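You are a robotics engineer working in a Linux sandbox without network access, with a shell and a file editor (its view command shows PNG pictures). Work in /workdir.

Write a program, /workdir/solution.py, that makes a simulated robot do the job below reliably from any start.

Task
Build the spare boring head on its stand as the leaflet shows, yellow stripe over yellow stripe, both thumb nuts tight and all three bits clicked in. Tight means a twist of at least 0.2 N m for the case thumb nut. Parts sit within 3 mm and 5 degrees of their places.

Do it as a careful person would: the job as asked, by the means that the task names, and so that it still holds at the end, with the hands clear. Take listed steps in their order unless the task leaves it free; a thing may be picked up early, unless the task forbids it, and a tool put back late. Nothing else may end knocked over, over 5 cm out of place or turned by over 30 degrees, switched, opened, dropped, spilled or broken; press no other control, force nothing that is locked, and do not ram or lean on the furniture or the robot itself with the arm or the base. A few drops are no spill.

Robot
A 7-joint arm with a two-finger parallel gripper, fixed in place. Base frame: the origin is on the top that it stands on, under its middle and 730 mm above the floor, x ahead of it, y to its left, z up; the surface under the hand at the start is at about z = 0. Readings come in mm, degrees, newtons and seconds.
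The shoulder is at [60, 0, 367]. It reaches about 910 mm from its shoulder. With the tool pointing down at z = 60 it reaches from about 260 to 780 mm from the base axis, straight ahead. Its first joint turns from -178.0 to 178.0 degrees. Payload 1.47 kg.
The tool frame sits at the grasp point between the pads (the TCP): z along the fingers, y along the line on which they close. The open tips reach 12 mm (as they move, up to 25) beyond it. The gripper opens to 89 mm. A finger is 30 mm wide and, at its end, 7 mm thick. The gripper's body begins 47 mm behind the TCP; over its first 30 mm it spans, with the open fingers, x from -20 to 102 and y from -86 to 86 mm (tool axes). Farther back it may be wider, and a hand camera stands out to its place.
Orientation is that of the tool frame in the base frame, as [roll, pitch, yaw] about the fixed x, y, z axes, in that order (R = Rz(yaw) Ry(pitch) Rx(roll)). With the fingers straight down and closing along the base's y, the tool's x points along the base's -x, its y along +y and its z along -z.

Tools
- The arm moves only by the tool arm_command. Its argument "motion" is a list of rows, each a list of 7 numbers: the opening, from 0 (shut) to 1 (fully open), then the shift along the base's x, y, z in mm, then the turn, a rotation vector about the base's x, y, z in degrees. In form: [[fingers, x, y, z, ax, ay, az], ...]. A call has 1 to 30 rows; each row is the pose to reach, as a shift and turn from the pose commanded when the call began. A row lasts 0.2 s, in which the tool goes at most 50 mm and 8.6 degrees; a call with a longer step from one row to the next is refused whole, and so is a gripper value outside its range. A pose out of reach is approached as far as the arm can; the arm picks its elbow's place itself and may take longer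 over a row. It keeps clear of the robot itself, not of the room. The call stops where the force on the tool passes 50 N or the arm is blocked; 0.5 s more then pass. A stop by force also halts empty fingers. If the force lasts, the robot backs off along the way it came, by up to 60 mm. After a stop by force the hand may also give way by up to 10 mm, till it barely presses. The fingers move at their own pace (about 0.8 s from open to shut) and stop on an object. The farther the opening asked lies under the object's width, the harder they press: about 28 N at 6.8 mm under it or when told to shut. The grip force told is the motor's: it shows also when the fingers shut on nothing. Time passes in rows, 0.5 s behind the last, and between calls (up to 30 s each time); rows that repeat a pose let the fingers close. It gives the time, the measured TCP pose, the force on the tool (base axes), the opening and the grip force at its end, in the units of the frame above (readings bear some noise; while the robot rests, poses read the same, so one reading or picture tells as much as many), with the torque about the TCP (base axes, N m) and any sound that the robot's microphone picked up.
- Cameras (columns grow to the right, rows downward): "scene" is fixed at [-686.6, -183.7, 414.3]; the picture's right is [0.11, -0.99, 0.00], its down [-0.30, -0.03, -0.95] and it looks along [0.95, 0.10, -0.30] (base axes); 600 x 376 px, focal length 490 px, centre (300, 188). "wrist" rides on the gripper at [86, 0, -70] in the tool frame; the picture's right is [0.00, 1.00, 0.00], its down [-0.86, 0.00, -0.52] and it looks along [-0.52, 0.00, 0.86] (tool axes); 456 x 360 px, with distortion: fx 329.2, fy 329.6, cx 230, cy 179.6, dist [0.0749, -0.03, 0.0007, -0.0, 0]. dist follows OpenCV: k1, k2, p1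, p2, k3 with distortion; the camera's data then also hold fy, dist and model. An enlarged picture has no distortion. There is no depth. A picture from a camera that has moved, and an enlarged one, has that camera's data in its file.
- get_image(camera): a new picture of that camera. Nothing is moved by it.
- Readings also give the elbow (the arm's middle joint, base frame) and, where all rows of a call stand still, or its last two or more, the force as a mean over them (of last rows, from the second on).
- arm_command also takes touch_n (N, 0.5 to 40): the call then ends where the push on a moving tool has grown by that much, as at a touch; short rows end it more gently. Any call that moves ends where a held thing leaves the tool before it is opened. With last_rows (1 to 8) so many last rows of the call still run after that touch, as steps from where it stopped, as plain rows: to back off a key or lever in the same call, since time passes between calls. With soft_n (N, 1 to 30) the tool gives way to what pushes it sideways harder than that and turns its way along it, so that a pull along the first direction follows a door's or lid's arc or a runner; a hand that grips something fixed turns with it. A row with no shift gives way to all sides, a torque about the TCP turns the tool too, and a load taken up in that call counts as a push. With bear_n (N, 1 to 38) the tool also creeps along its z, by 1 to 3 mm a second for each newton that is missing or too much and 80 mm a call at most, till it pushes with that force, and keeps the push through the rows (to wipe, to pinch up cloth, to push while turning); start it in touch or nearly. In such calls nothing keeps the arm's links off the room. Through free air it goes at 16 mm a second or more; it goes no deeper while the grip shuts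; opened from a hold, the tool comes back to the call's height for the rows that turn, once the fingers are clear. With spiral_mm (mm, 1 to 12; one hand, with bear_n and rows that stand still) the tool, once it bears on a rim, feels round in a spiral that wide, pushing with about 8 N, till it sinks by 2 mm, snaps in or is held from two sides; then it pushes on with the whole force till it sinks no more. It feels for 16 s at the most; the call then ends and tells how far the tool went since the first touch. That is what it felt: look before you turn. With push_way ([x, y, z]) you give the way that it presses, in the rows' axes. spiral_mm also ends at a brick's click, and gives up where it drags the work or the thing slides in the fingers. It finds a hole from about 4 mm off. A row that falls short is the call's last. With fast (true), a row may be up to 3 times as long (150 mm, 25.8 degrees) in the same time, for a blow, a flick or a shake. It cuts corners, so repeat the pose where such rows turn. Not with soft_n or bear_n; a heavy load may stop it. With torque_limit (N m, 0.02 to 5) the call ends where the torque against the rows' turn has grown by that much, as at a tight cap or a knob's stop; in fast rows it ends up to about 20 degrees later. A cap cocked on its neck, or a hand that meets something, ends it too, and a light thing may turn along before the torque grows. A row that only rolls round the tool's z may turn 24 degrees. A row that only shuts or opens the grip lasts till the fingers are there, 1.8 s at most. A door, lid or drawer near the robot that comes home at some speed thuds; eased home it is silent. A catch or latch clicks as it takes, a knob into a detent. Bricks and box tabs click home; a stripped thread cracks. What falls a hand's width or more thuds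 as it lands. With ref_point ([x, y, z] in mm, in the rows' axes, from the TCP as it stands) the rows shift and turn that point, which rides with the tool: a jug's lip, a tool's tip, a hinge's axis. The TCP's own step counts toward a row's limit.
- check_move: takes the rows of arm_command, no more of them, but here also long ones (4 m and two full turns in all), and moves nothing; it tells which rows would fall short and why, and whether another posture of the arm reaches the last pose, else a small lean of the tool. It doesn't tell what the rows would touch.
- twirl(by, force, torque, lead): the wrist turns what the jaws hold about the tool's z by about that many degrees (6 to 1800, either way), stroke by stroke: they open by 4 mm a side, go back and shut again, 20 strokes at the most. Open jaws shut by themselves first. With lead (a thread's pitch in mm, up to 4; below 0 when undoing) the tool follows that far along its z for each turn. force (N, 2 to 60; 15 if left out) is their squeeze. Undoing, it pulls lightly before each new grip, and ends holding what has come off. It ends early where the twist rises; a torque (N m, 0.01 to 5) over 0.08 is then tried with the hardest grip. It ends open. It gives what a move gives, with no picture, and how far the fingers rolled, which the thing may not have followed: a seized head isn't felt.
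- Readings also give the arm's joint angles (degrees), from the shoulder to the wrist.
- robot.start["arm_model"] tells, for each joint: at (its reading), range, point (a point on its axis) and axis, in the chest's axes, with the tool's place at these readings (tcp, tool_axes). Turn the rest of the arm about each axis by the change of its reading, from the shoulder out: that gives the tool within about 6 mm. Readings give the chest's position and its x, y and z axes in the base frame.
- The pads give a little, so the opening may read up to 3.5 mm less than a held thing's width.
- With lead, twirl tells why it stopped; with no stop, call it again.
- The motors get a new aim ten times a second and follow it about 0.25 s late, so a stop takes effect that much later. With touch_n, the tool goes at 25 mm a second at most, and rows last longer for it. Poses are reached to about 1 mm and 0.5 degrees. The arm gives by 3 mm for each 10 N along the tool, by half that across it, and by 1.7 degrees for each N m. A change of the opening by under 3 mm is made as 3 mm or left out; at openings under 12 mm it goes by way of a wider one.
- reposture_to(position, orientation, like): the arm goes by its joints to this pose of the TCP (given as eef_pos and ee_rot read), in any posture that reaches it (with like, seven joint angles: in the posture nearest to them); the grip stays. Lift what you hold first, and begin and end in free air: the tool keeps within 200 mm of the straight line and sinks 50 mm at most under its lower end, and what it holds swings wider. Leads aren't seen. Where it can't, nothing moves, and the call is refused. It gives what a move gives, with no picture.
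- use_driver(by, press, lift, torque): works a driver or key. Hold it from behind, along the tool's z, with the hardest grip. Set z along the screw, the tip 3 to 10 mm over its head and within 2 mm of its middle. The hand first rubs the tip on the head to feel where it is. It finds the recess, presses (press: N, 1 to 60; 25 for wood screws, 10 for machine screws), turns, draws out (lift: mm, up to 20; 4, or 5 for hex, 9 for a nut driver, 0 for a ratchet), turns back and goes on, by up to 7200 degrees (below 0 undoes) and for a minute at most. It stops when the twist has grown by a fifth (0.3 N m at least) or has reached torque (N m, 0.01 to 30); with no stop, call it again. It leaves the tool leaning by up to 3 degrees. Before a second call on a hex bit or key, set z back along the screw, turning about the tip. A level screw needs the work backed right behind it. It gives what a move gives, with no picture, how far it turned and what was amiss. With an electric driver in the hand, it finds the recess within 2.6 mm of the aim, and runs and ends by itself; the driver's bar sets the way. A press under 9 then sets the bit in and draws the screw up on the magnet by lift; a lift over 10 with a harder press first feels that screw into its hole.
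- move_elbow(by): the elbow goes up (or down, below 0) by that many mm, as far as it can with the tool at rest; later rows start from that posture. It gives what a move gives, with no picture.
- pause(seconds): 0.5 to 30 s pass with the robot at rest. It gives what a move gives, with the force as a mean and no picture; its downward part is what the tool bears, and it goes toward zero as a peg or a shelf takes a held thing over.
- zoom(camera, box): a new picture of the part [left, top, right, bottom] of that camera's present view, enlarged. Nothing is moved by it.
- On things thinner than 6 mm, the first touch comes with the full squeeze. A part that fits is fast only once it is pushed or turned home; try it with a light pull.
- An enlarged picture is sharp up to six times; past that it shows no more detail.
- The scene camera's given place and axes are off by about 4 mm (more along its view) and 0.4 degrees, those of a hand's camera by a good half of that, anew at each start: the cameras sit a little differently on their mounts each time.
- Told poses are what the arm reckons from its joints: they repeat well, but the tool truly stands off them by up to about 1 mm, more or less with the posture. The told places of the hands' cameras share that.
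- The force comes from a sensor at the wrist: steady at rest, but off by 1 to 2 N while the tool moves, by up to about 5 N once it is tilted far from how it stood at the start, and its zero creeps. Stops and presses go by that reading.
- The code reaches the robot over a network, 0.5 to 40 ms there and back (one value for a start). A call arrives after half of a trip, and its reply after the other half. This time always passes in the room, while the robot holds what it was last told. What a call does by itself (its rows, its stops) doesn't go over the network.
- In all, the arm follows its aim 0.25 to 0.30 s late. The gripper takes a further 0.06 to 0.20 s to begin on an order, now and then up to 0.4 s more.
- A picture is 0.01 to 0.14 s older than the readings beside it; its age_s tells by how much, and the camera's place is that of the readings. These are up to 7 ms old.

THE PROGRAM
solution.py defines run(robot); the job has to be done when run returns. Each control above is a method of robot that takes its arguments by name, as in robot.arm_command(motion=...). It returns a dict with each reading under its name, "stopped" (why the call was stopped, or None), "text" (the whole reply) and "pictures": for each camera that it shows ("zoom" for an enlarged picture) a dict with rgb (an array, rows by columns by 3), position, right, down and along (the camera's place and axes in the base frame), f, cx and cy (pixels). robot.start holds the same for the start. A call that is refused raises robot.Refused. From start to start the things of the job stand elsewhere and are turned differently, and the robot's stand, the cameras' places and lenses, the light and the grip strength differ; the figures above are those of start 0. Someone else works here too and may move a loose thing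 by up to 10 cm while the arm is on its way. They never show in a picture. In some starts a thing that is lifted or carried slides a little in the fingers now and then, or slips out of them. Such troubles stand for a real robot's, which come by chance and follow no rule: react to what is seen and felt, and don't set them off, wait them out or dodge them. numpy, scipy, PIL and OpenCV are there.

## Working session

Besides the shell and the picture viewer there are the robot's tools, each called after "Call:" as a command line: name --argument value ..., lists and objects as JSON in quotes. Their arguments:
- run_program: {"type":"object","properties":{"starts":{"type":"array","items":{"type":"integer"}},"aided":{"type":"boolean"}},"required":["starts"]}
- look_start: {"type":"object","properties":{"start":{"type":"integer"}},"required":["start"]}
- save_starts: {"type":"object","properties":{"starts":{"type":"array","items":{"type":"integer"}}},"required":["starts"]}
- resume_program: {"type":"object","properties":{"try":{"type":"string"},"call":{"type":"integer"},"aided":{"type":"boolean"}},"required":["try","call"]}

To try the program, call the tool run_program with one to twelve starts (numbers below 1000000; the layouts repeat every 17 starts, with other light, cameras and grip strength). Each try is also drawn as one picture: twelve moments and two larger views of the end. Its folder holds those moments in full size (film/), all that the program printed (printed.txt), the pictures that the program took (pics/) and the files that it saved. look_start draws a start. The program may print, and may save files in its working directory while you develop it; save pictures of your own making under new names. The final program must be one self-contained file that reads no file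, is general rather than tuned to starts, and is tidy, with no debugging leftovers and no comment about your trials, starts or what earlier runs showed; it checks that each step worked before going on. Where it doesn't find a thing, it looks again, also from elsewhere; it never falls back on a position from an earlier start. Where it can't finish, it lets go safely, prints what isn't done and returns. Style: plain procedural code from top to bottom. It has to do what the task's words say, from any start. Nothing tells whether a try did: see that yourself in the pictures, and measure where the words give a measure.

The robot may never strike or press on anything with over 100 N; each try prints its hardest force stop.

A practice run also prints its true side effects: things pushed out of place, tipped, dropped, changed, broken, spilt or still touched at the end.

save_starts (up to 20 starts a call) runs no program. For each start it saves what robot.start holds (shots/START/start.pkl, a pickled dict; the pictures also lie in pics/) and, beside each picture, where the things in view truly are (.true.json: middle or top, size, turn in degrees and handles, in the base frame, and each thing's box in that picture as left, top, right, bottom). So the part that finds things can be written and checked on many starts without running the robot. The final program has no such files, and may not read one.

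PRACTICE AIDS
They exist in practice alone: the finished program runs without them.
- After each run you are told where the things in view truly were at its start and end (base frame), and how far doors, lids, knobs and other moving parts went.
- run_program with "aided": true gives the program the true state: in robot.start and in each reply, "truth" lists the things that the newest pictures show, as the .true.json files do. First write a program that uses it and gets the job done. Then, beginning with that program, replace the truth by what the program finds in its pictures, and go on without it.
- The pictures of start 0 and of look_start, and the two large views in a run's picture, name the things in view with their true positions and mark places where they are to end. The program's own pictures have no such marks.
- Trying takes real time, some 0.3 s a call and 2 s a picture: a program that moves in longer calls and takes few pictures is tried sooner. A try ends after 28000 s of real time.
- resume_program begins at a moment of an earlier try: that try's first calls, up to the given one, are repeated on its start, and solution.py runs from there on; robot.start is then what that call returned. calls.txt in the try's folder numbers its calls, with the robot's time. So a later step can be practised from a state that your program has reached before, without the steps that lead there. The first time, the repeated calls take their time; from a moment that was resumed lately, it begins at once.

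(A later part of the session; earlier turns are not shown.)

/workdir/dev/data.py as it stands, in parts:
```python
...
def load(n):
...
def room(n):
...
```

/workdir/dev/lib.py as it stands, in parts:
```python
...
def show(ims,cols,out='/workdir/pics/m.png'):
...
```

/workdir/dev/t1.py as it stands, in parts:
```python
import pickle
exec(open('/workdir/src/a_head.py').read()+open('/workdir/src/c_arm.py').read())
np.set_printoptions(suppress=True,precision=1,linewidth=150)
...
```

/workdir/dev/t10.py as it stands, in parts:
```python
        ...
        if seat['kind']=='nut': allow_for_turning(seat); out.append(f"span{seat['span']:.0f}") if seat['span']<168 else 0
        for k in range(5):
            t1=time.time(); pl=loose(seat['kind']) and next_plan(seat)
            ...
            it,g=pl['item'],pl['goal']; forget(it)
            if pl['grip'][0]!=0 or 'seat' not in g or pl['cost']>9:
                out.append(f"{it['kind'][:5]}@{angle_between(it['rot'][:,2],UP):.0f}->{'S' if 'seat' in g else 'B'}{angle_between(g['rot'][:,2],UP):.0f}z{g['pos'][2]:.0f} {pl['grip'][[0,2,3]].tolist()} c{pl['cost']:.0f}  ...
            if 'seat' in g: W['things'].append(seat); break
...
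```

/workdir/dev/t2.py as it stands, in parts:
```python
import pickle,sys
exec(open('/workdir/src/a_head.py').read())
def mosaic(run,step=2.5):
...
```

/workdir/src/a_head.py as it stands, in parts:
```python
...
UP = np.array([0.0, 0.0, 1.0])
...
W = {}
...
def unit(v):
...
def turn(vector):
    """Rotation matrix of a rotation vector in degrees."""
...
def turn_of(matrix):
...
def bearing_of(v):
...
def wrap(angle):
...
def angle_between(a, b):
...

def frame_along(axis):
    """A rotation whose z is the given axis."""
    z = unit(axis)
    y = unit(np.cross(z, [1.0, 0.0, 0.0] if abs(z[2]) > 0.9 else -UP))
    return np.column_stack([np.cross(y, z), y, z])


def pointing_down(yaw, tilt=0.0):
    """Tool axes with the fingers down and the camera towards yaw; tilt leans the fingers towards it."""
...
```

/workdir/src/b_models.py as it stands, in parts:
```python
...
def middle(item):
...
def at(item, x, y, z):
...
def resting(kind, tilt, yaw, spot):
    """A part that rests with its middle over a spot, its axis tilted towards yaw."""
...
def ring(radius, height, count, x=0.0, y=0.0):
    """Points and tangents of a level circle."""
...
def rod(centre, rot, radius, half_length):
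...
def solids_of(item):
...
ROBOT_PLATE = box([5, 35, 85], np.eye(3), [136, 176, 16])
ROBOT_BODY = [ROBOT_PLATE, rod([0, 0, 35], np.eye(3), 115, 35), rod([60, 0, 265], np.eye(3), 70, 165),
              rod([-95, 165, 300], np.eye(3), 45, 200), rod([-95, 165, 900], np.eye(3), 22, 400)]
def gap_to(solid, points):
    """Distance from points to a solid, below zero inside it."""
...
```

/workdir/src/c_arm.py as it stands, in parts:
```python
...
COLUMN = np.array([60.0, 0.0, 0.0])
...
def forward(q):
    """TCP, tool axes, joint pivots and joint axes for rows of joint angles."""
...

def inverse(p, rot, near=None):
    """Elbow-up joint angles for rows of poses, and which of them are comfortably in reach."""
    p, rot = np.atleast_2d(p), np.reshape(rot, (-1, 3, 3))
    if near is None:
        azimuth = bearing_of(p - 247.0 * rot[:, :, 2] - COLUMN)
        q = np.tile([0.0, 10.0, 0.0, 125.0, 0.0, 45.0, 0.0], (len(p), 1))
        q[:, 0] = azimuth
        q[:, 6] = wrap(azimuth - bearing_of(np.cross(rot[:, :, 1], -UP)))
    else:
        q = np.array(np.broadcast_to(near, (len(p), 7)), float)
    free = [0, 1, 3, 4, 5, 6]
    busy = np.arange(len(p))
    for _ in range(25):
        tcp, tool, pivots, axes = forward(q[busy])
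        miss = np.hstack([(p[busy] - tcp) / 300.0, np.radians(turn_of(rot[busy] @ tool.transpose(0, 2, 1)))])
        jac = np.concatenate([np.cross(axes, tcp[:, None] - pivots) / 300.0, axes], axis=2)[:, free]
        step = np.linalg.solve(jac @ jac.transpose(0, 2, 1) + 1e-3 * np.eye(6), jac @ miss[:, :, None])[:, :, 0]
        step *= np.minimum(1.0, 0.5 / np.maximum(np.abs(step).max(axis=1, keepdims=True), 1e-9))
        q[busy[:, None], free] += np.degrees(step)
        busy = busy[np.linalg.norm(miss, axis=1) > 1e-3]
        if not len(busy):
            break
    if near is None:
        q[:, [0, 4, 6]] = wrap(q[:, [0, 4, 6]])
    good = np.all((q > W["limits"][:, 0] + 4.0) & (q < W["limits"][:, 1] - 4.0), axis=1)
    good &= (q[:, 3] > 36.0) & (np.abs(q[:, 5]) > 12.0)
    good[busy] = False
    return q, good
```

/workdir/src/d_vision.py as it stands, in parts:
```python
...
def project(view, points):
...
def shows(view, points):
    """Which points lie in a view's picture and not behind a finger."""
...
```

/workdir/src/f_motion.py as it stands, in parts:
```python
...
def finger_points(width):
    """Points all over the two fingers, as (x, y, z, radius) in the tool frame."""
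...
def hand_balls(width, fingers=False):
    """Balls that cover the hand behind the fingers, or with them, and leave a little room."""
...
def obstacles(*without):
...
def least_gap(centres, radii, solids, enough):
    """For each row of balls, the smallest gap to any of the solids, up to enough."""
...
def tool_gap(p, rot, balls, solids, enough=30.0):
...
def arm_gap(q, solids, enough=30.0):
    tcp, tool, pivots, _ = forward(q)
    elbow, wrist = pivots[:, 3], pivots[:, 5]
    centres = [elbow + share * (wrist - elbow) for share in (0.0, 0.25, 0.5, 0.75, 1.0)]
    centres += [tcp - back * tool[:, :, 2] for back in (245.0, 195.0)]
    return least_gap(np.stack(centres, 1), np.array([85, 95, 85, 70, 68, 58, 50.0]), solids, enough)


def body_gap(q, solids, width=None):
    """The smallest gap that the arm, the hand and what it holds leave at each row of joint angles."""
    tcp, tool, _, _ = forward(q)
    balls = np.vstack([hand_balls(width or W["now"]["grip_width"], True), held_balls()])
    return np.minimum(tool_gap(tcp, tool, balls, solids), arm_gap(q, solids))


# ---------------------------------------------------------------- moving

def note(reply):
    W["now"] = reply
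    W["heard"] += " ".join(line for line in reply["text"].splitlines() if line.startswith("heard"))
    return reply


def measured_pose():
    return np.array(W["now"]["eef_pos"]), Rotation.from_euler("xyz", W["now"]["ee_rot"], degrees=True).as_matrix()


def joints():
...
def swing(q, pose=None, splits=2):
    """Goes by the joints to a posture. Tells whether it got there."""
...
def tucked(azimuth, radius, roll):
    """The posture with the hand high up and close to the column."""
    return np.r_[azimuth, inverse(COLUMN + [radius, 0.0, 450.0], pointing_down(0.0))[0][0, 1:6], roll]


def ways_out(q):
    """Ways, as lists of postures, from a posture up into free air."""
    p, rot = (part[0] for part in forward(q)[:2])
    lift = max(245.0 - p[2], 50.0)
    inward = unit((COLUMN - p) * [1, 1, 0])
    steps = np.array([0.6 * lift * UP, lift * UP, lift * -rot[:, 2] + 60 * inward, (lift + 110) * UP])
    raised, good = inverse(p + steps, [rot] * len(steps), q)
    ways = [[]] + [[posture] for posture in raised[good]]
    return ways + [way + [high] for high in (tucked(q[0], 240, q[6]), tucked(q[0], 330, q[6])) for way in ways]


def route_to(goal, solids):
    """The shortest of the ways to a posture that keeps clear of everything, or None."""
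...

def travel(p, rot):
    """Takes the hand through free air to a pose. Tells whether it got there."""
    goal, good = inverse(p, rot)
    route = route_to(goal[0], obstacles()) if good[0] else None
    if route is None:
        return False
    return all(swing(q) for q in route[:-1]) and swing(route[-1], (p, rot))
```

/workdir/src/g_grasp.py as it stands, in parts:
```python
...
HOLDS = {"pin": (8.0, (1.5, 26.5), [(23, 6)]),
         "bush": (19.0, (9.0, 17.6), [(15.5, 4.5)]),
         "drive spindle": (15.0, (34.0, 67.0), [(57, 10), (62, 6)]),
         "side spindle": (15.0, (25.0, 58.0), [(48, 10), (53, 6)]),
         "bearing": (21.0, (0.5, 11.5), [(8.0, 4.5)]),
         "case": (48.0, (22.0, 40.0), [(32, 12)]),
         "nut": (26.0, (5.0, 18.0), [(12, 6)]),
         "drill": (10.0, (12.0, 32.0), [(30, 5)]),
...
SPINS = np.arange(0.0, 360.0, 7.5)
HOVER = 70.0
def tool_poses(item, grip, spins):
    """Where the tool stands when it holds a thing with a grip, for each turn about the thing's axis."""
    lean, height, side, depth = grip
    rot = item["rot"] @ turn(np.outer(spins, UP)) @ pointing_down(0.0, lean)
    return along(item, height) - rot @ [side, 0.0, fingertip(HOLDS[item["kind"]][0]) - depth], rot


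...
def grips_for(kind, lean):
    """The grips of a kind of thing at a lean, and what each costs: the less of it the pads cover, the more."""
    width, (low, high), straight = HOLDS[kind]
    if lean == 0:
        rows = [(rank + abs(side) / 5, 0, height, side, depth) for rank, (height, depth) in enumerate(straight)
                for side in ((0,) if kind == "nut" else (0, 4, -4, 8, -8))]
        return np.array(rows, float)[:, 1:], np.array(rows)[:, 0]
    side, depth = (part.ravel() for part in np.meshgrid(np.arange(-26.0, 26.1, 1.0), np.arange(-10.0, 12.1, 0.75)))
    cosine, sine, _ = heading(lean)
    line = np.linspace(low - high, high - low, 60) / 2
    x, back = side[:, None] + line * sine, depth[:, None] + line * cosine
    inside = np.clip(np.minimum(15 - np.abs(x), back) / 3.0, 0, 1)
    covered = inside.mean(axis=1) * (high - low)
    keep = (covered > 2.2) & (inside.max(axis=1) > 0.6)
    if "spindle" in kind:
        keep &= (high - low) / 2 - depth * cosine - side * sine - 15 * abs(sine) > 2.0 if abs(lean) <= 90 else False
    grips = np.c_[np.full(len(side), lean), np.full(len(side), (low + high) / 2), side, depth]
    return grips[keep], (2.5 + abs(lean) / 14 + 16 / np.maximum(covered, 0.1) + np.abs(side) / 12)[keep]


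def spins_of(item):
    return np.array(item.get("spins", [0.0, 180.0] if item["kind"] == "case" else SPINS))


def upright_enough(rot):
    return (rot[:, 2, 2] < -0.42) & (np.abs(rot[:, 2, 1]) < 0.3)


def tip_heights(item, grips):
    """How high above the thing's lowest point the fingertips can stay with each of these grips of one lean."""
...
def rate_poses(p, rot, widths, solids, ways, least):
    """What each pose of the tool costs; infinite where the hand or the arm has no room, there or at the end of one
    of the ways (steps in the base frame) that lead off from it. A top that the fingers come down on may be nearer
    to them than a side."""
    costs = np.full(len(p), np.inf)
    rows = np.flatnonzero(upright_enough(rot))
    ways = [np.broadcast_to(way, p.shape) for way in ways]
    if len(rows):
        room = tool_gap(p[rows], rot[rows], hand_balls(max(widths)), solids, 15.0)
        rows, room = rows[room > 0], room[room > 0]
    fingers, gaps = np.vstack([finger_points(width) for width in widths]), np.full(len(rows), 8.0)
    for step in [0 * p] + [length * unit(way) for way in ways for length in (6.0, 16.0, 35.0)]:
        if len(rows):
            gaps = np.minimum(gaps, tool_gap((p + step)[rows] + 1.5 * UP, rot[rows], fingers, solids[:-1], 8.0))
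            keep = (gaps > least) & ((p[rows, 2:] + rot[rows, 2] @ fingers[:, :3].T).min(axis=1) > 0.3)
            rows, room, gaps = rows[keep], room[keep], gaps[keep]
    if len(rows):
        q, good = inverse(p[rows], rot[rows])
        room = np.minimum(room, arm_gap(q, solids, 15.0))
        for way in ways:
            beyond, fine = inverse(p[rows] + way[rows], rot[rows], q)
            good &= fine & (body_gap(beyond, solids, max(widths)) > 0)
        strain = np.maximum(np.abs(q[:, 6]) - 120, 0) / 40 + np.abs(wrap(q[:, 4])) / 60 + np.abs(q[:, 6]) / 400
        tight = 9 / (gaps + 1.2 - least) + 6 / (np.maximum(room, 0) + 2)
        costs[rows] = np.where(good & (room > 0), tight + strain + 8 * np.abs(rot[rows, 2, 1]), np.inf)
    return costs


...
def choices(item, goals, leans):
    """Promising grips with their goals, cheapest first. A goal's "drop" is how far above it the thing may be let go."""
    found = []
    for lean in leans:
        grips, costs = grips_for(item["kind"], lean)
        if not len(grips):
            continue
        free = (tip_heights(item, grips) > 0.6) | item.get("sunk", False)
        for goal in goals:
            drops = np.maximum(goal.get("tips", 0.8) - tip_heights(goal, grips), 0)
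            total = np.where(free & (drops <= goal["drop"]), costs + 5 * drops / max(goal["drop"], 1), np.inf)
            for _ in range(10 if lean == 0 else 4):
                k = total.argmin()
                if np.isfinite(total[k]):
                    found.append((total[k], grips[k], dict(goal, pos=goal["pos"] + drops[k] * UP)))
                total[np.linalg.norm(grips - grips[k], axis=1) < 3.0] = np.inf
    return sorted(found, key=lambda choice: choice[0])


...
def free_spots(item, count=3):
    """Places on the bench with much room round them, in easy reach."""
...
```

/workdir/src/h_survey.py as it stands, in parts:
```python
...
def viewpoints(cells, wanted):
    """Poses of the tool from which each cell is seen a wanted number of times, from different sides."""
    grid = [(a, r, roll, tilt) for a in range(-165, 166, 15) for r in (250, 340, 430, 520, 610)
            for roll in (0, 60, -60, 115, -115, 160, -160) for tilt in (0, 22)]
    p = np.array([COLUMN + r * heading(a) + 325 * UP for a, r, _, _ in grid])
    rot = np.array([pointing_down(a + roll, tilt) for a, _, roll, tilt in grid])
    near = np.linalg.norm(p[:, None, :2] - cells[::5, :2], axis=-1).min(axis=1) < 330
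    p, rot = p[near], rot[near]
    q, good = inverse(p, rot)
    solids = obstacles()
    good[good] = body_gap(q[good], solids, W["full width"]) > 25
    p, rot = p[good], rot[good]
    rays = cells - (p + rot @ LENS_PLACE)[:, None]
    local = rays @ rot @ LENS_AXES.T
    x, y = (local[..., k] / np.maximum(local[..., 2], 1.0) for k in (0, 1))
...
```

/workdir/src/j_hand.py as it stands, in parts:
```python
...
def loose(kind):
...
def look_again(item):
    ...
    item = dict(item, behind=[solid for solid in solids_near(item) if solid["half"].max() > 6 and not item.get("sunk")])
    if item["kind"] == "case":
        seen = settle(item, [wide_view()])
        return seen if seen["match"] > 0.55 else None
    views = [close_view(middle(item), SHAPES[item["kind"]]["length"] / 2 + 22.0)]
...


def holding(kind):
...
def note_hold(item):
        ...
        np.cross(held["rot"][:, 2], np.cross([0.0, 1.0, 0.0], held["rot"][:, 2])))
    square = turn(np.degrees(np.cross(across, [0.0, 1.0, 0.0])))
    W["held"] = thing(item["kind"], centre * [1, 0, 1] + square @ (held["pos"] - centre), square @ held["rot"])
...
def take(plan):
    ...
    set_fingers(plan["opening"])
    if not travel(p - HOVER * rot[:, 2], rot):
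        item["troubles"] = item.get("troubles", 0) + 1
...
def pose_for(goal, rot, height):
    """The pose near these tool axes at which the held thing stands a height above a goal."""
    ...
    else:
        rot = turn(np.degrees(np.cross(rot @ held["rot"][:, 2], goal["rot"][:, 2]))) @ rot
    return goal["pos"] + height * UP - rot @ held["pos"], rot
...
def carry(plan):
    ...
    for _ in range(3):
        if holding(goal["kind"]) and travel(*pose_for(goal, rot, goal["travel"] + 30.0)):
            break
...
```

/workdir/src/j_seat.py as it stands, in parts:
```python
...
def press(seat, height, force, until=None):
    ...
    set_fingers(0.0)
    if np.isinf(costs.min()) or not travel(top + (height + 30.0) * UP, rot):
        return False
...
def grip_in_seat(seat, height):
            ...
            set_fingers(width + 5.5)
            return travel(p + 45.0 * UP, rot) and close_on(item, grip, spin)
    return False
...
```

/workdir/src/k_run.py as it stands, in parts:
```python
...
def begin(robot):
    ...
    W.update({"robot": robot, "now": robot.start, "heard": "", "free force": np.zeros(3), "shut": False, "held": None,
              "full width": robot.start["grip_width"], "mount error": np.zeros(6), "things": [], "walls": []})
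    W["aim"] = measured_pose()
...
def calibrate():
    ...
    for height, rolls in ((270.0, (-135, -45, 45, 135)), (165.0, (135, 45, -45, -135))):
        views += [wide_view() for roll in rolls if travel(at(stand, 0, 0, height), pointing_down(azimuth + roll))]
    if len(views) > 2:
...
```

Call:
run_program --starts '[109]'

```text
start 109: the program ran to its end; ended at 31 s after 16 calls; force stops 0; side effects: none; picture: runs/030_start109/film.png
truly, at the start (base frame, mm): bronze bush middle [326.0, 124.0, 9.0], turned 148.0 degrees; side spindle middle [350.0, 285.0, 30.0], turned -48.0 degrees; needle bearing middle [358.0, -321.0, 6.0], turned 10.0 degrees; drive spindle middle [399.0, -48.0, 34.0], turned 11.0 degrees; needle bearing middle [372.0, -146.0, 6.0], turned -11.0 degrees; bronze bush middle [360.0, 51.0, 9.0], turned 93.0 degrees; side spindle middle [359.0, 11.0, 30.0], turned -119.0 degrees; needle bearing middle [400.0, 2.0, 6.0], turned 80.0 degrees; dowel pin middle [349.0, 183.0, 14.0], turned 156.0 degrees; dowel pin middle [203.0, 121.0, 14.0], turned -173.0 degrees; gear case middle [78.0, -229.0, 20.0], turned -96.0 degrees; case thumb nut middle [327.0, 229.0, 9.0], turned 125.0 degrees; dowel drill middle [282.0, -161.0, 34.0], turned -175.0 degrees; hinge cup bit middle [160.0, -285.0, 12.0], turned -113.0 degrees; dowel drill middle [286.0, -215.0, 34.0], turned -175.0 degrees; leaflet middle [560.0, -25.0, 133.0], turned -83.0 degrees
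truly, at the end (base frame, mm): bronze bush middle [326.0, 124.0, 9.0], turned 148.0 degrees; side spindle middle [350.0, 285.0, 30.0], turned -48.0 degrees; needle bearing middle [358.0, -321.0, 6.0], turned 10.0 degrees; drive spindle middle [399.0, -48.0, 34.0], turned 11.0 degrees; needle bearing middle [372.0, -146.0, 6.0], turned -11.0 degrees; bronze bush middle [360.0, 51.0, 9.0], turned 93.0 degrees; side spindle middle [359.0, 11.0, 30.0], turned -119.0 degrees; needle bearing middle [400.0, 2.0, 6.0], turned 80.0 degrees; dowel pin middle [349.0, 183.0, 14.0], turned 156.0 degrees; dowel pin middle [203.0, 121.0, 14.0], turned -173.0 degrees; gear case middle [78.0, -229.0, 20.0], turned -96.0 degrees; case thumb nut middle [327.0, 229.0, 9.0], turned 125.0 degrees; dowel drill middle [282.0, -161.0, 34.0], turned -175.0 degrees; hinge cup bit middle [160.0, -285.0, 12.0], turned -113.0 degrees; dowel drill middle [286.0, -215.0, 34.0], turned -175.0 degrees; bit holder middle [286.0, -215.0, 11.0], turned -85.0 degrees
free 5.2 [257.6  -0.5 260.2] [179.8, -0.1, -0.1] [-118   90  131  166  -50  100   51] [ -44. -277.  399.] None
down 7.9 [256.4   0.5 170.6] [180.0, 0.0, 0.0] [-167   48  159  181  -21   46   14] [-114.  -59.  601.] None
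 wob 9.2 [257.    0.6 170.9] [176.6, -0.1, -0.2] [-163   47  158  181  -27   48   21] [-108.  -72.  602.] None
 back 10.7 [256.3   0.3 170.8] [-180.0, -0.1, 0.1] [-167   48  159  181  -22   47   14] [-115.  -61.  600.] None
would fall short: row 1, 2, 3, 4 (row 1: the arm would meet the robot's body; short by 23.0 mm and 0.0 degrees; another posture of the arm reaches the last pose)
swung 16.9 [256.7   0.5 239.6] [179.9, 0.1, 0.2] [ 56 -87 -51 169 -51  94  47] [ -68. -264.  417.] None
down 18.7 [257.   -0.2 145.3] [179.9, 0.1, 0.1] [ 51 -80 -77 176 -77  81  47] [ -81. -255.  428.] None
 wob 21.8 [257.9  -0.1 145.5] [-178.4, 3.1, 0.2] [ 54 -80 -79 174 -74  82  47] [ -68. -262.  429.] None
 back 23.0 [257.9  -0.6 145.2] [-179.7, -0.1, 0.0] [ 50 -80 -78 176 -77  81  47] [ -84. -254.  426.] None
every row is in reach
roll 26.1 [257.7  -0.5 145.4] [-179.7, -0.2, 80.0] [ 52 -87 -80 176 -79  88 -32] [ -77. -263.  393.] None
roll 29.3 [257.7  -0.6 145.1] [-179.8, -0.1, -0.2] [ 50 -80 -78 176 -77  81  47] [ -84. -254.  427.] None
up 30.6 [257.2  -1.1 245.4] [-179.8, -0.2, -0.1] [ 56 -87 -50 168 -50  94  47] [ -69. -264.  416.] None
REF it found no way there; nothing moved
```

```bash
cd /workdir && python3 - <<'E'
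p='src/c_arm.py'; s=open(p).read()
i=s.index('def inverse(')
s=s[:i]+'''def inverse(p, rot, near, stiff=2):
    """Joint angles for rows of poses, found from postures near them with one joint kept nearly still, and which of
    them are comfortably in reach."""
    p, rot = np.atleast_2d(p), np.reshape(rot, (-1, 3, 3))
    q = np.array(np.broadcast_to(near, (len(p), 7)), float)
    ease = np.where(np.arange(7) == stiff, 0.15, 1.0)
    busy = np.arange(len(p))
    for _ in range(25):
        tcp, tool, pivots, axes = forward(q[busy])
        miss = np.hstack([(p[busy] - tcp) / 300.0, np.radians(turn_of(rot[busy] @ tool.transpose(0, 2, 1)))])
        jac = np.concatenate([np.cross(axes, tcp[:, None] - pivots) / 300.0, axes], axis=2) * ease[:, None]
        step = ease * (jac @ np.linalg.solve(jac.transpose(0, 2, 1) @ jac + 5e-4 * np.eye(6), miss[:, :, None]))[:, :, 0]
        q[busy] += np.degrees(step) * np.minimum(1.0, 0.5 / np.maximum(np.abs(step).max(axis=1, keepdims=True), 1e-9))
        busy = busy[np.linalg.norm(miss, axis=1) > 1e-3]
        if not len(busy):
            break
    good = np.all((q > W["limits"][:, 0] + 3.0) & (q < W["limits"][:, 1] - 3.0), axis=1)
    good &= (q[:, 3] > 36.0) & (np.abs(q[:, [1, 5]]).max(axis=1) > 14.0)
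    good[busy] = False
    return q, good


def first_guess(p, rot, side):
    """A rough posture for each pose: with the elbow up (side 0), out to the right (1) or out to the left (-1)."""
    azimuth = bearing_of(p - 247.0 * rot[:, :, 2] - COLUMN)
    q = np.tile([60.0 * side, -70.0, -85.0 * side, 165.0, -80.0 * side, 70.0, 52.0 * side] if side
                else [0.0, 10.0, 0.0, 125.0, 0.0, 45.0, 0.0], (len(p), 1))
    q[:, 0] += azimuth
    q[:, 6] = wrap(q[:, 6] + azimuth - bearing_of(np.cross(rot[:, :, 1], -UP)))
    return q
'''
open(p,'w').write(s)

p='src/f_motion.py'; s=open(p).read()
s=s.replace('''    centres += [tcp - back * tool[:, :, 2] for back in (245.0, 195.0)]
    return least_gap(np.stack(centres, 1), np.array([85, 95, 85, 70, 68, 58, 50.0]), solids, enough)
''','''    centres += [tcp - back * tool[:, :, 2] for back in (245.0, 195.0)]
    solids = [solid for solid in solids if solid is not ROBOT_COLUMN]
    return least_gap(np.stack(centres, 1), np.array([85, 95, 85, 70, 68, 58, 50.0]), solids, enough)


def postures(p, rot, solids):
    """Joint angles for rows of poses, and which of them will do. The elbow is up, or else, near the column, aside."""
    p, rot = np.atleast_2d(p), np.reshape(rot, (-1, 3, 3))
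    q, good = np.zeros((len(p), 7)), np.zeros(len(p), bool)
    for side in (0, 1, -1):
        rows = np.flatnonzero(~good & ((side == 0) | (np.linalg.norm(p - COLUMN, axis=1) < 420)))
        if len(rows):
            found, _ = inverse(p[rows], rot[rows], first_guess(p[rows], rot[rows], side), 1 if side else 2)
            found[:, ::2] = wrap(found[:, ::2])
            q[rows], fine = inverse(p[rows], rot[rows], found, 1 if side else 2)
            good[rows] = fine & (arm_gap(q[rows], solids) > 0) & ~balked_at(q[rows])
    return q, good


def balked_at(q):
    """Which postures are like one that the arm could not be brought to."""
    return (np.abs(q[:, None] - np.reshape(W["balked"], (-1, 7))).max(axis=-1) < 12.0).any(axis=1)
''')
s=s.replace('''inverse(COLUMN + [radius, 0.0, 450.0], pointing_down(0.0))[0][0, 1:6], roll]''','''postures(COLUMN + [radius, 0.0, 450.0], pointing_down(0.0), [])[0][0, 1:6], roll]''')
s=s.replace('''raised, good = inverse(p + steps, [rot] * len(steps), q)''','''raised, good = inverse(p + steps, [rot] * len(steps), q, None)''')
i=s.index('def travel(')
s=s[:i]+'''def travel(p, rot, then=None):
    """Takes the hand through free air to a pose, in a posture from which it can go straight on to the point then.
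    Tells whether it got there."""
    solids = obstacles()
    final, good = postures(p if then is None else then, rot, solids)
    goal, fine = inverse(p, rot, final, None)
    route = route_to(goal[0], solids) if good[0] and fine[0] else None
    arrived = route is not None and all(swing(q) for q in route[:-1]) and swing(route[-1], (p, rot))
    if not arrived and (route is None or not W["held"] or holding(W["held"]["kind"])):
        W["balked"].append(final[0])
    return arrived
'''
open(p,'w').write(s)

p='src/b_models.py'; s=open(p).read()
s=s.replace('''ROBOT_BODY = [ROBOT_PLATE, rod([0, 0, 35], np.eye(3), 115, 35), rod([60, 0, 265], np.eye(3), 70, 165),''','''ROBOT_COLUMN = rod([60, 0, 265], np.eye(3), 70, 165)
ROBOT_BODY = [ROBOT_PLATE, rod([0, 0, 35], np.eye(3), 115, 35), ROBOT_COLUMN,''')
open(p,'w').write(s)

p='src/g_grasp.py'; s=open(p).read()
s=s.replace('''q, good = inverse(p[rows], rot[rows])''','''q, good = postures(p[rows], rot[rows], solids)''')
s=s.replace('''inverse(p[rows] + way[rows], rot[rows], q)''','''inverse(p[rows] + way[rows], rot[rows], q, None)''')
s=s.replace('''np.abs(wrap(q[:, 4])) / 60''','''np.abs(q[:, 4]) / 90''')
open(p,'w').write(s)

p='src/h_survey.py'; s=open(p).read()
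s=s.replace('''    q, good = inverse(p, rot)
    solids = obstacles()
''','''    q, good = inverse(p, rot, first_guess(p, rot, 0))
    solids = obstacles()
''')
s=s.replace('''    q, good = inverse(p, rot)
''','''    q, good = postures(p, rot, obstacles())
''')
open(p,'w').write(s)

p='src/k_run.py'; s=open(p).read()
s=s.replace('''"things": [], "walls": []})''','''"things": [], "walls": [],
              "balked": []})''')
s=s.replace('''if travel(at(stand, 0, 0, height), pointing_down(azimuth + roll))]''','''
                  if travel(at(stand, 0, 0, height), pointing_down(azimuth + roll), at(stand, 0, 0, 100))]'''.replace('\n','',0))
open(p,'w').write(s)

p='src/j_hand.py'; s=open(p).read()
s=s.replace('travel(p - HOVER * rot[:, 2], rot)','travel(p - HOVER * rot[:, 2], rot, p)')
s=s.replace('travel(*pose_for(goal, rot, goal["travel"] + 30.0))','travel(*pose_for(goal, rot, goal["travel"] + 30.0), pose_for(goal, rot, 0.0)[0])')
open(p,'w').write(s)
p='src/j_seat.py'; s=open(p).read()
s=s.replace('travel(top + (height + 30.0) * UP, rot)','travel(top + (height + 30.0) * UP, rot, top + 0.5 * UP)')
s=s.replace('travel(p + 45.0 * UP, rot)','travel(p + 45.0 * UP, rot, p - height * UP)')
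open(p,'w').write(s)

p='dev/t10.py'; s=open(p).read()
s=s.replace("for k in range(5):","for k in range(3):").replace("or pl['cost']>9","or pl['cost']>12").replace(" {time.time()-t1:.0f}s","").replace("if pl['grip'][0]!=0 or","if pl['grip'][0]!=0 and it['kind']!='cup bit' or").replace("or pl['cost']>12","or pl['cost']>16")
open(p,'w').write(s)
E
export OMP_NUM_THREADS=1 OPENBLAS_NUM_THREADS=1; (timeout 550 python3 dev/t10.py 0 2 3 7 > /tmp/a.txt 2>&1 &  timeout 550 python3 dev/t10.py 11 8 16 5 > /tmp/b.txt 2>&1; wait); cat /tmp/a.txt /tmp/b.txt | cut -c1-700
```

```text
0 30 pin@0->S0z44 [-10.0, 8.0, -0.25] c19 o10 | NONE pin | bush@0->B0z0 [20.0, 0.0, 4.25] c11 o10 | NONE side spindle | beari@0->B0z0 [-10.0, 1.0, 2.75] c9 o10 | case@0->S0z56 [-10.0, 0.0, 11.75] c8 o10 | nut@0->B0z0 [25.0, -5.0, 6.5] c11 o10
2 33 pin@0->S0z44 [-35.0, 8.0, -4.0] c21 o10 | bush@0->B0z0 [35.0, 1.0, 4.25] c11 o10 | beari@0->B0z0 [-10.0, 1.0, 2.75] c9 o10 | beari@0->B0z0 [-20.0, 10.0, 3.5] c10 o10 | nut@0->B0z0 [10.0, 0.0, 8.0] c7 o10 | nut@0->B0z0 [30.0, -1.0, 4.25] c10 o10 | drill@0->S0z91 [-15.0, 2.0, -2.5] c11 o10 | drill@0->S0z91 [-15.0, 2.0, -2.5] c12 o10 | NONE cup bit
3 25 NONE bush | drive@0->S0z42 [10.0, 0.0, 11.75] c7 o10 | side @0->S0z51 [-25.0, 0.0, 2.75] c10 o10 | beari@0->B0z0 [-10.0, 1.0, 2.75] c9 o10 | case@0->S0z56 [-20.0, 0.0, 11.75] c8 o10 | nut@0->B0z0 [30.0, -1.0, 4.25] c10 o10
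7 21 bush@0->B0z0 [45.0, -1.0, 3.5] c15 o10 | bush@0->B0z0 [-10.0, 0.0, 7.25] c9 o10 | bush@0->B0z0 [-10.0, 0.0, 7.25] c8 o10 | nut@0->B0z0 [-10.0, 0.0, 8.0] c7 o10
11 9 bush@180->B90z15 [-115.0, -12.0, 2.75] c21 o10 | bush@90->B0z1 [-30.0, -9.0, 2.0] c17 o10 | cup b@74->B74z5 [-85.0, 0.0, 9.5] c14 o10
8 23 NONE bush | beari@0->B0z0 [-15.0, 8.0, 3.5] c9 o10
16 30 pin@0->B90z6 [-25.0, -8.0, -1.75] c19 o10 | pin@90->S0z52 [-25.0, -9.0, -5.5] c16 o10 | bush@0->B0z0 [-10.0, 0.0, 7.25] c9 o10 | NONE case | nut@0->B0z0 [15.0, 3.0, 5.75] c9 o10
5 17 pin@0->S0z44 [-10.0, 8.0, -0.25] c19 o5 | bush@0->B0z0 [-20.0, 0.0, 7.25] c9 o10 | drive@0->B0z0 [0.0, 0.0, 10.0] c4 o10 | bush@90->B90z10 [-75.0, -5.0, 6.5] c15 o10 | bush@90->B0z4 [-40.0, -9.0, 2.0] c19 o10
```

```bash
cd /workdir && cat > dev/t11.py <<'E'
exec(open('/workdir/dev/data.py').read())
def why(it,lean,grip=None,sp=None):
    G,C=grips_for(it['kind'],lean); ok=(tip_heights(it,G)>0.6)|it.get('sunk',False)
    if not ok.any(): print('  no tips',lean); return
    grip=G[np.where(ok,C,99).argmin()] if grip is None else grip; w=HOLDS[it['kind']][0]; sol=obstacles(it)
    p,rot=tool_poses(it,grip,spins_of(it)); u=upright_enough(rot); p,rot=p[u],rot[u]
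    h=tool_gap(p,rot,hand_balls(w+5),sol); f=tool_gap(p+1.5*UP,rot,finger_points(w+5),sol[:-1]); q,g=postures(p,rot,sol); b,fine=inverse(p-HOVER*rot[:,:,2],rot,q,None); b2,fine2=inverse(p+50*UP,rot,q,None)
    k=np.argmax((h>0)*1+(f>1.2)*1+g*1+fine*1+q[:,3]/1000)
    print('  ',lean,grip[2:],'n',len(p),'hand',(h>0).sum(),'fing',(f>1.2).sum(),'ik',g.sum(),'hover',fine.sum(),fine2.sum(),'all',((h>0)&(f>1.2)&g&fine&fine2).sum(),q[k].round().astype(int),round(h[k]),round(f[k]),body_gap(b[k:k+1],sol,w+5).round())
for n,kind,leans in ((3,'bush',(30,45,60)),(8,'bush',(30,45,60)),(2,'cup bit',(-30,30,90,120)),(16,'case',(0,30,45)),(11,'cup bit',(-30,-55,30))):
    sv,truth=room(n); W['things']=pickle.load(open(f'/tmp/things{n}.pkl','rb')); W['stand']=W['things'][0]
    it=max(loose(kind),key=lambda t:np.linalg.norm(t['pos']-COLUMN)); print(n,kind,it['pos'].round(),it['rot'][:,2 if kind!='case' else 0].round(2),len(loose(kind)))
    for l in leans: why(it,l)
sv,truth=room(0); W['things']=pickle.load(open(f'/tmp/things0.pkl','rb')); W['stand']=W['things'][0]
print([(t['kind'],middle(t).round().tolist(),t['rot'][:,2].round(1).tolist()) for t in W['things'] if t['kind'] in ('pin','side spindle','nut','spindle holder')])
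E
python3 dev/t11.py
```

```text
3 bush [ 336. -528.    0.] [0. 0. 1.] 3
   30 [0.   5.75] n 48 hand 48 fing 48 ik 38 hover 34 39 all 34 [-65  48   1 121  -3 -18  -1] 7 25 [30.]
   45 [-3.    5.75] n 48 hand 33 fing 48 ik 25 hover 29 32 all 13 [-49  56  -6 122  19 -41   6] 2 22 [-2.]
   60 [-3.    4.25] n 48 hand 7 fing 48 ik 14 hover 24 28 all 0 [ -74   48    2  116  139   47 -170] -14 11 [15.]
8 bush [731. 340.  -0.] [0. 0. 1.] 3
   30 [0.   5.75] n 48 hand 48 fing 0 ik 18 hover 19 18 all 0 [ 26  66   1  78   7   6 -10] 5 -14 [30.]
   45 [-3.    5.75] n 48 hand 13 fing 0 ik 17 hover 18 18 all 0 [  17   76    2   56   61   46 -109] 1 -9 [30.]
   60 [-3.    4.25] n 48 hand 11 fing 0 ik 13 hover 18 18 all 0 [  11   89    2   36   69   64 -118] 1 -6 [1.]
2 cup bit [  3. 224.   3.] [0.86 0.43 0.29] 1
   -30 [0.   7.25] n 5 hand 0 fing 5 ik 5 hover 5 5 all 0 [ 67  30   1 145  48  47 164] -8 24 [0.]
   30 [0.   7.25] n 5 hand 0 fing 5 ik 5 hover 5 5 all 0 [ 67  30   1 145  48  47 -16] -43 24 [0.]
   90 [0.  3.5] n 5 hand 0 fing 4 ik 2 hover 4 4 all 0 [ 167  -69 -123  174 -144   69  143] -32 17 [-26.]
   120 [0.   5.75] n 5 hand 0 fing 5 ik 0 hover 5 5 all 0 [ 44 -72 150 160  91  11  81] -48 20 [-64.]
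16 case [195. -58.   0.] [ 0.16 -0.99  0.  ] 1
   0 [ 0. 12.] n 2 hand 0 fing 2 ik 0 hover 0 0 all 0 [-70 -69 120 181 121  70  10] -21 4 [-67.]
   30 [ 0. 11.] n 2 hand 0 fing 2 ik 2 hover 1 1 all 0 [  31  -70 -118  163  -78   65 -101] -15 2 [10.]
   45 [0.  9.5] n 2 hand 0 fing 2 ik 2 hover 1 1 all 0 [  39  -70 -122  152  -59   66 -113] -13 4 [2.]
11 cup bit [  70. -230.    5.] [0.16 0.95 0.28] 1
   -30 [0.   7.25] n 5 hand 0 fing 5 ik 2 hover 0 0 all 0 [ -34   30    0  176 -128   57 -160] -39 21 [-62.]
   -55 [0.   5.75] n 5 hand 0 fing 5 ik 2 hover 0 0 all 0 [ -82   13    3  171 -146   23  164] -10 17 [-8.]
   30 [0.   7.25] n 5 hand 0 fing 5 ik 2 hover 0 0 all 0 [ -34   30    0  176 -128   57   20] -42 21 [-62.]
[('spindle holder', [295.0, 157.0, 28.0], [0.0, 0.0, 1.0]), ('nut', [283.0, -204.0, 9.0], [0.0, 0.0, 1.0]), ('nut', [516.0, 94.0, 9.0], [0.0, 0.0, 1.0]), ('side spindle', [250.0, 270.0, 30.0], [0.0, 0.0, 1.0]), ('pin', [215.0, 79.0, 14.0], [0.0, 0.0, 1.0]), ('side spindle', [404.0, 294.0, 12.0], [0.7, 0.7, -0.1]), ('pin', [293.0, -220.0, 4.0], [0.7, 0.7, -0.0])]
```

```bash
cd /workdir && python3 - <<'E'
p='src/a_head.py'; s=open(p).read()
s=s.replace('''def frame_along(axis):
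    """A rotation whose z is the given axis."""
    z = unit(axis)
    y = unit(np.cross(z, [1.0, 0.0, 0.0] if abs(z[2]) > 0.9 else -UP))
    return np.column_stack([np.cross(y, z), y, z])
''','''def turn_onto(a, b):
    """The least rotation that takes one direction to another."""
    return turn(unit(np.cross(a, b)) * angle_between(a, b))
''')
open(p,'w').write(s)
p='src/j_hand.py'; s=open(p).read()
s=s.replace('square = turn(np.degrees(np.cross(across, [0.0, 1.0, 0.0])))','square = turn_onto(across, [0.0, 1.0, 0.0])')
s=s.replace('rot = turn(np.degrees(np.cross(rot @ held["rot"][:, 2], goal["rot"][:, 2]))) @ rot','rot = turn_onto(rot @ held["rot"][:, 2], goal["rot"][:, 2]) @ rot')
open(p,'w').write(s)
p='src/g_grasp.py'; s=open(p).read()
s=s.replace('''for each turn about the thing's axis."""
    lean, height, side, depth = grip
    rot = item["rot"] @ turn(np.outer(spins, UP)) @ pointing_down(0.0, lean)
''','''for each spin about the thing's axis. The case can only
    be taken at 0 or 180 degrees; what a spin differs from these is a roll about its length."""
    lean, height, side, depth = grip
    rolls = wrap(2 * np.asarray(spins)) / 2 * (item["kind"] == "case")
    rot = item["rot"] @ turn(np.outer(rolls, [1, 0, 0])) @ turn(np.outer(spins - rolls, UP)) @ pointing_down(0.0, lean)
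''')
s=s.replace('''    return np.array(item.get("spins", [0.0, 180.0] if item["kind"] == "case" else SPINS))''','''    if item["kind"] == "case":
        return np.add.outer([0.0, 180.0], [0.0] if "travel" in item else np.arange(-18.0, 19.0, 6.0)).ravel()
    return np.array(item.get("spins", SPINS))''')
s=s.replace('(np.abs(rot[:, 2, 1]) < 0.3)','(np.abs(rot[:, 2, 1]) < 0.55)').replace('8 * np.abs(rot[rows, 2, 1])','15 * np.abs(rot[rows, 2, 1])')
open(p,'w').write(s)
E
grep -n frame_along src/*.py; cat > dev/t12.py <<'E'
exec(open('/workdir/dev/data.py').read())
ims=[]
for n,spot in ((8,[731,340,9]),(0,[293,-215,9]),(0,[404,294,9])):
    sv,truth=room(n); W['things']=pickle.load(open(f'/tmp/things{n}.pkl','rb')); spot=np.array(spot,float)
    L=W['things'][1]; print(n,((spot-L['pos'])@L['rot']).round(),[round(float(gap_to(s,spot))) for s in W['walls']])
    vs=sorted([v for v in sv if shows(v,spot)[0]],key=lambda v:np.linalg.norm(v['place']-spot))[:2]
    for v in vs:
        u=project(v,spot).round().astype(int); im=np.pad(v['rgb'],((300,300),(300,300),(0,0))); ims.append(im[u[1]+140:u[1]+460,u[0]+140:u[0]+460])
show(ims,3)
E
python3 dev/t12.py
```

```text
8 [421. 178.   9.] [137, 420]
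0 [19. 79.  9.] [540, 337]
0 [466. 346.   9.] [101, 618]
```

View /workdir/pics/m.png

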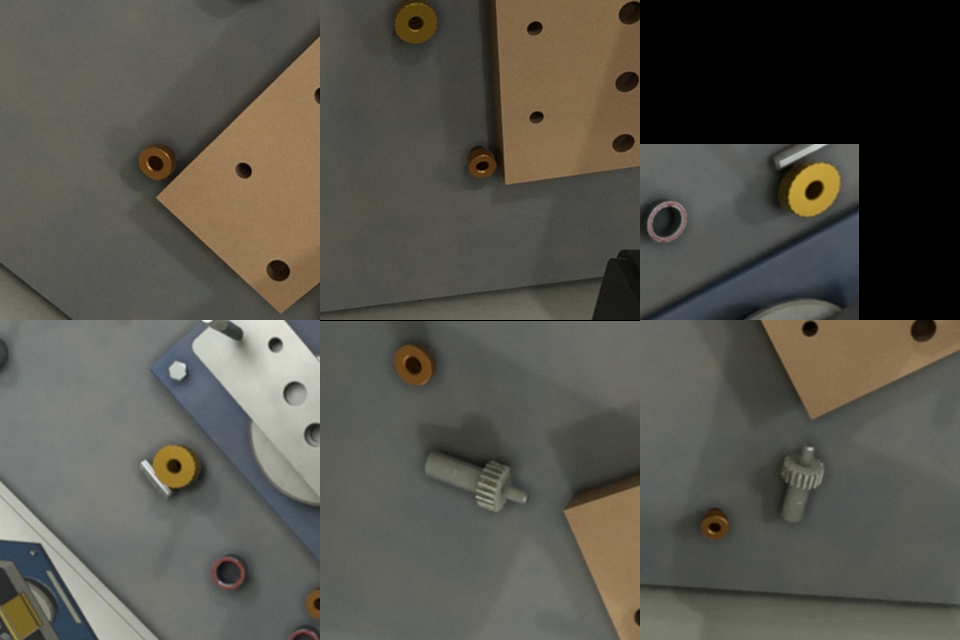

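```bash
cd /workdir && python3 - <<'E'
p='src/g_grasp.py'; s=open(p).read()
s=s.replace('''for side in ((0,) if kind == "nut" else (0, 4, -4, 8, -8))]''','''for side in (0, 4, -4, 8, -8, 11.5, -11.5)]''')
s=s.replace('''"nut": (26.0, (5.0, 18.0), [(12, 6)])''','''"nut": (26.0, (5.0, 18.0), [(12, 6), (15, 4.5)])''')
s=s.replace('''    if "spindle" in kind:
        keep &= (high - low) / 2 - depth * cosine - side * sine - 15 * abs(sine) > 2.0 if abs(lean) <= 90 else False
''','''    if "spindle" in kind:
        gear = ring(12.6, low, 24)[0][:, 0, None] * [-cosine, -sine] + (low - high) / 2 * np.array([sine, cosine])
        keep &= np.maximum(np.abs(side[:, None] + gear[:, 0]) - 15, -depth[:, None] - gear[:, 1]).min(axis=1) > 2.0
        keep &= depth * cosine + side * sine < (high - low) / 2
''')
s=s.replace('''            for _ in range(10 if lean == 0 else 4):
                k = total.argmin()
                if np.isfinite(total[k]):
                    found.append((total[k], grips[k], dict(goal, pos=goal["pos"] + drops[k] * UP)))
                total[np.linalg.norm(grips - grips[k], axis=1) < 3.0] = np.inf
''','''            total[(grips[:, 2] != 0) & ("spins" in goal)] = np.inf
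            for _ in range(14):
                k = total.argmin()
                if np.isfinite(total[k]):
                    found.append((total[k], grips[k], dict(goal, pos=goal["pos"] + drops[k] * UP)))
                total[np.linalg.norm((grips - grips[k]) * [0, 1, 1, 0.6], axis=1) < 3.0] = np.inf
''')
open(p,'w').write(s)
E
export OMP_NUM_THREADS=1 OPENBLAS_NUM_THREADS=1; (timeout 550 python3 dev/t10.py 0 2 3  > /tmp/a.txt 2>&1 &  timeout 550 python3 dev/t10.py 8 16 5 > /tmp/b.txt 2>&1; wait); cat /tmp/a.txt /tmp/b.txt | cut -c1-700
```

```text
0 65 pin@0->S0z44 [-10.0, 13.0, -4.75] c13 o10 | NONE pin | bush@0->B0z0 [-10.0, 0.0, 2.0] c11 o10 | side @97->B98z16 [120.0, -10.0, 8.0] c17 o10 | side @98->B98z16 [80.0, -3.0, 4.25] c12 o10 | side @98->B98z16 [80.0, -3.0, 4.25] c12 o10 | beari@0->B0z0 [-10.0, 1.0, 2.75] c9 o10 | case@0->S0z56 [-10.0, 0.0, 11.75] c8 o10 | nut@0->B0z0 [-10.0, 5.0, 3.5] c10 o10
2 56 bush@0->B0z0 [35.0, 1.0, 4.25] c11 o10 | beari@0->B0z0 [-10.0, 1.0, 2.75] c9 o10 | beari@0->B0z0 [-15.0, -1.0, 1.25] c10 o10 | nut@0->B0z0 [10.0, 0.0, 8.0] c7 o10 | nut@0->B0z0 [30.0, -1.0, 4.25] c10 o10 | drill@0->S0z91 [-15.0, 2.0, -2.5] c11 o10 | drill@0->S0z91 [-15.0, 2.0, -2.5] c12 o10 | cup b@73->S0z91 [-10.0, -9.0, 2.75] c20 o5
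3 57 NONE bush | drive@0->S0z42 [10.0, 0.0, 11.75] c7 o10 | side @0->S0z51 [-25.0, -3.0, 2.0] c9 o10 | beari@0->B0z0 [-10.0, 1.0, 2.75] c9 o10 | case@0->S0z56 [-20.0, 0.0, 11.75] c8 o10 | nut@0->B0z0 [30.0, -1.0, 4.25] c10 o10
8 37 bush@0->B0z0 [25.0, -12.0, 5.75] c14 o10 | beari@0->B0z0 [-15.0, 8.0, 3.5] c9 o10
16 28 pin@0->S0z44 [-15.0, -10.0, -6.25] c16 o10 | bush@0->B0z0 [-10.0, 0.0, 7.25] c9 o10 | nut@0->B0z0 [15.0, 3.0, 5.75] c9 o10
5 33 pin@0->S0z44 [-15.0, 14.0, 0.5] c14 o10 | bush@0->B0z0 [-20.0, 0.0, 7.25] c9 o10 | drive@0->B0z0 [0.0, 0.0, 10.0] c4 o10 | bush@90->B90z10 [-95.0, -4.0, 3.5] c15 o10 | bush@90->B90z10 [-85.0, 0.0, 3.5] c14 o10
```

```bash
cd /workdir && python3 - <<'E'
p='src/g_grasp.py'; s=open(p).read()
s=s.replace('''        gear = ring(12.6, low, 24)[0][:, 0, None] * [-cosine, -sine] + (low - high) / 2 * np.array([sine, cosine])
''','''        gear = np.array([(across, (low - high) / 2 - down) for across in np.linspace(-12.6, 12.6, 7) for down in (0, 11)])
        gear = gear @ [[cosine, -sine], [sine, cosine]]
''')
s=s.replace('''        keep &= depth * cosine + side * sine < (high - low) / 2
''','')
open(p,'w').write(s)
p='dev/t11.py'; s=open(p).read()
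s=s[:s.index('for n,kind,leans')]+'''
def setup(n):
    sv,truth=room(n); W['things']=pickle.load(open(f'/tmp/things{n}.pkl','rb')); W['stand']=W['things'][0]
setup(5); it=loose('bush')[0]; sp=free_spots(it); print(np.round(sp))
for yaw in (0,90,180):
  b=resting('bush',90,bearing_of(sp[0]-COLUMN)+yaw,sp[0]); print('lying',yaw)
  for l in (55,-35,-55,35): why(b,l)
print('standing'); b=resting('bush',0,0,sp[0]+4*UP)
for l in (55,60,-35): why(b,l)
setup(3); it=[b for b in loose('bush') if b['rot'][2,2]<0][0]; print(it['pos'],[(t['kind'],round(min(gap_to(s,middle(it)) for s in solids_of(t)))) for t in W['things'] if min(gap_to(s,middle(it)) for s in solids_of(t))<90],[round(float(gap_to(s,middle(it)))) for s in W['walls']])
for l in (120,-120,150,-150): why(it,l)
setup(0); it=min(loose('nut'),key=lambda t:t['pos'][1]); why(it,0)
'''
open(p,'w').write(s)
E
python3 dev/t11.py
```

```text
[[ 586. -141.    0.]
 [ 533.  -41.    0.]
 [ 253.  230.    0.]]
lying 0
   55 [7. 5.] n 9 hand 6 fing 9 ik 0 hover 0 5 all 0 [-15  78   0  41   0  96   0] 16 30 [-16.]
   -35 [-9.   6.5] n 9 hand 2 fing 9 ik 0 hover 0 0 all 0 [ -15   97    0   10    0  127 -180] 4 30 [3.]
   -55 [-7.  5.] n 9 hand 6 fing 9 ik 0 hover 0 2 all 0 [-26  80   3  41  15  99 158] 10 30 [-67.]
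   35 [9.  6.5] n 9 hand 0 fing 9 ik 0 hover 0 0 all 0 [-15  97   0  10   0 127   0] -30 30 [3.]
lying 90
   55 [7. 5.] n 9 hand 0 fing 9 ik 0 hover 8 9 all 0 [ -1  44  -2 114 -90  39  14] -10 30 [-30.]
   -35 [-9.   6.5] n 9 hand 0 fing 9 ik 0 hover 6 7 all 0 [  6  57  -1  95 -64  64 167] -28 30 [-139.]
   -55 [-7.  5.] n 9 hand 4 fing 9 ik 0 hover 7 8 all 0 [  -1   44   -2  114  -90   39 -166] 10 30 [-24.]
   35 [9.  6.5] n 9 hand 0 fing 9 ik 0 hover 8 9 all 0 [  8  55  -1 101 -75  63   9] -31 30 [-115.]
lying 180
   55 [7. 5.] n 9 hand 7 fing 9 ik 6 hover 8 8 all 4 [  -5   42   -2  119 -117   32  -68] 2 30 [-1.]
   -35 [-9.   6.5] n 9 hand 7 fing 9 ik 9 hover 9 9 all 7 [-15  62   0 130   0 -67   0] 19 30 [24.]
   -55 [-7.  5.] n 9 hand 7 fing 9 ik 9 hover 9 9 all 7 [-15  47   0 133   0 -34   0] 30 30 [30.]
   35 [9.  6.5] n 9 hand 0 fing 9 ik 6 hover 6 6 all 0 [ -28   63    5  129  -17  -67 -171] -31 30 [-8.]
standing
   55 [-3.  5.] n 48 hand 14 fing 48 ik 10 hover 29 33 all 8 [ 20  65 -23 131  20 -57  30] 14 30 [21.]
   60 [-3.    4.25] n 48 hand 9 fing 48 ik 8 hover 27 31 all 5 [ 30  73 -31 130  23 -60  41] 6 30 [7.]
   -35 [0. 5.] n 48 hand 23 fing 48 ik 8 hover 34 43 all 5 [  -9   40   -3  117 -103   21  -40] 20 30 [30.]
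[ 369.95 -376.63   18.03] [('stand', 27), ('spindle holder', 15), ('bush', -2), ('pin', 87)] [367, 490]
   120 [12.    2.75] n 48 hand 0 fing 0 ik 30 hover 30 36 all 0 [ -39   40   -1  139 -153   59    0] -41 -3 [-6.]
   -120 [-12.     2.75] n 48 hand 2 fing 0 ik 24 hover 23 34 all 0 [ -29   44   -1  127 -107   56  170] -1 -6 [30.]
   150 [12.    2.75] n 48 hand 18 fing 0 ik 43 hover 43 43 all 0 [-45  37  -3 124 -93  21 -40] 2 -12 [30.]
   -150 [-12.     2.75] n 48 hand 26 fing 0 ik 44 hover 44 44 all 0 [-45  37  -3 124 -93  21 140] 2 -12 [30.]
   0 [0. 6.] n 48 hand 41 fing 4 ik 48 hover 48 2 all 0 [-42  21   0 160   0  -1  18] 23 1 [30.]
```

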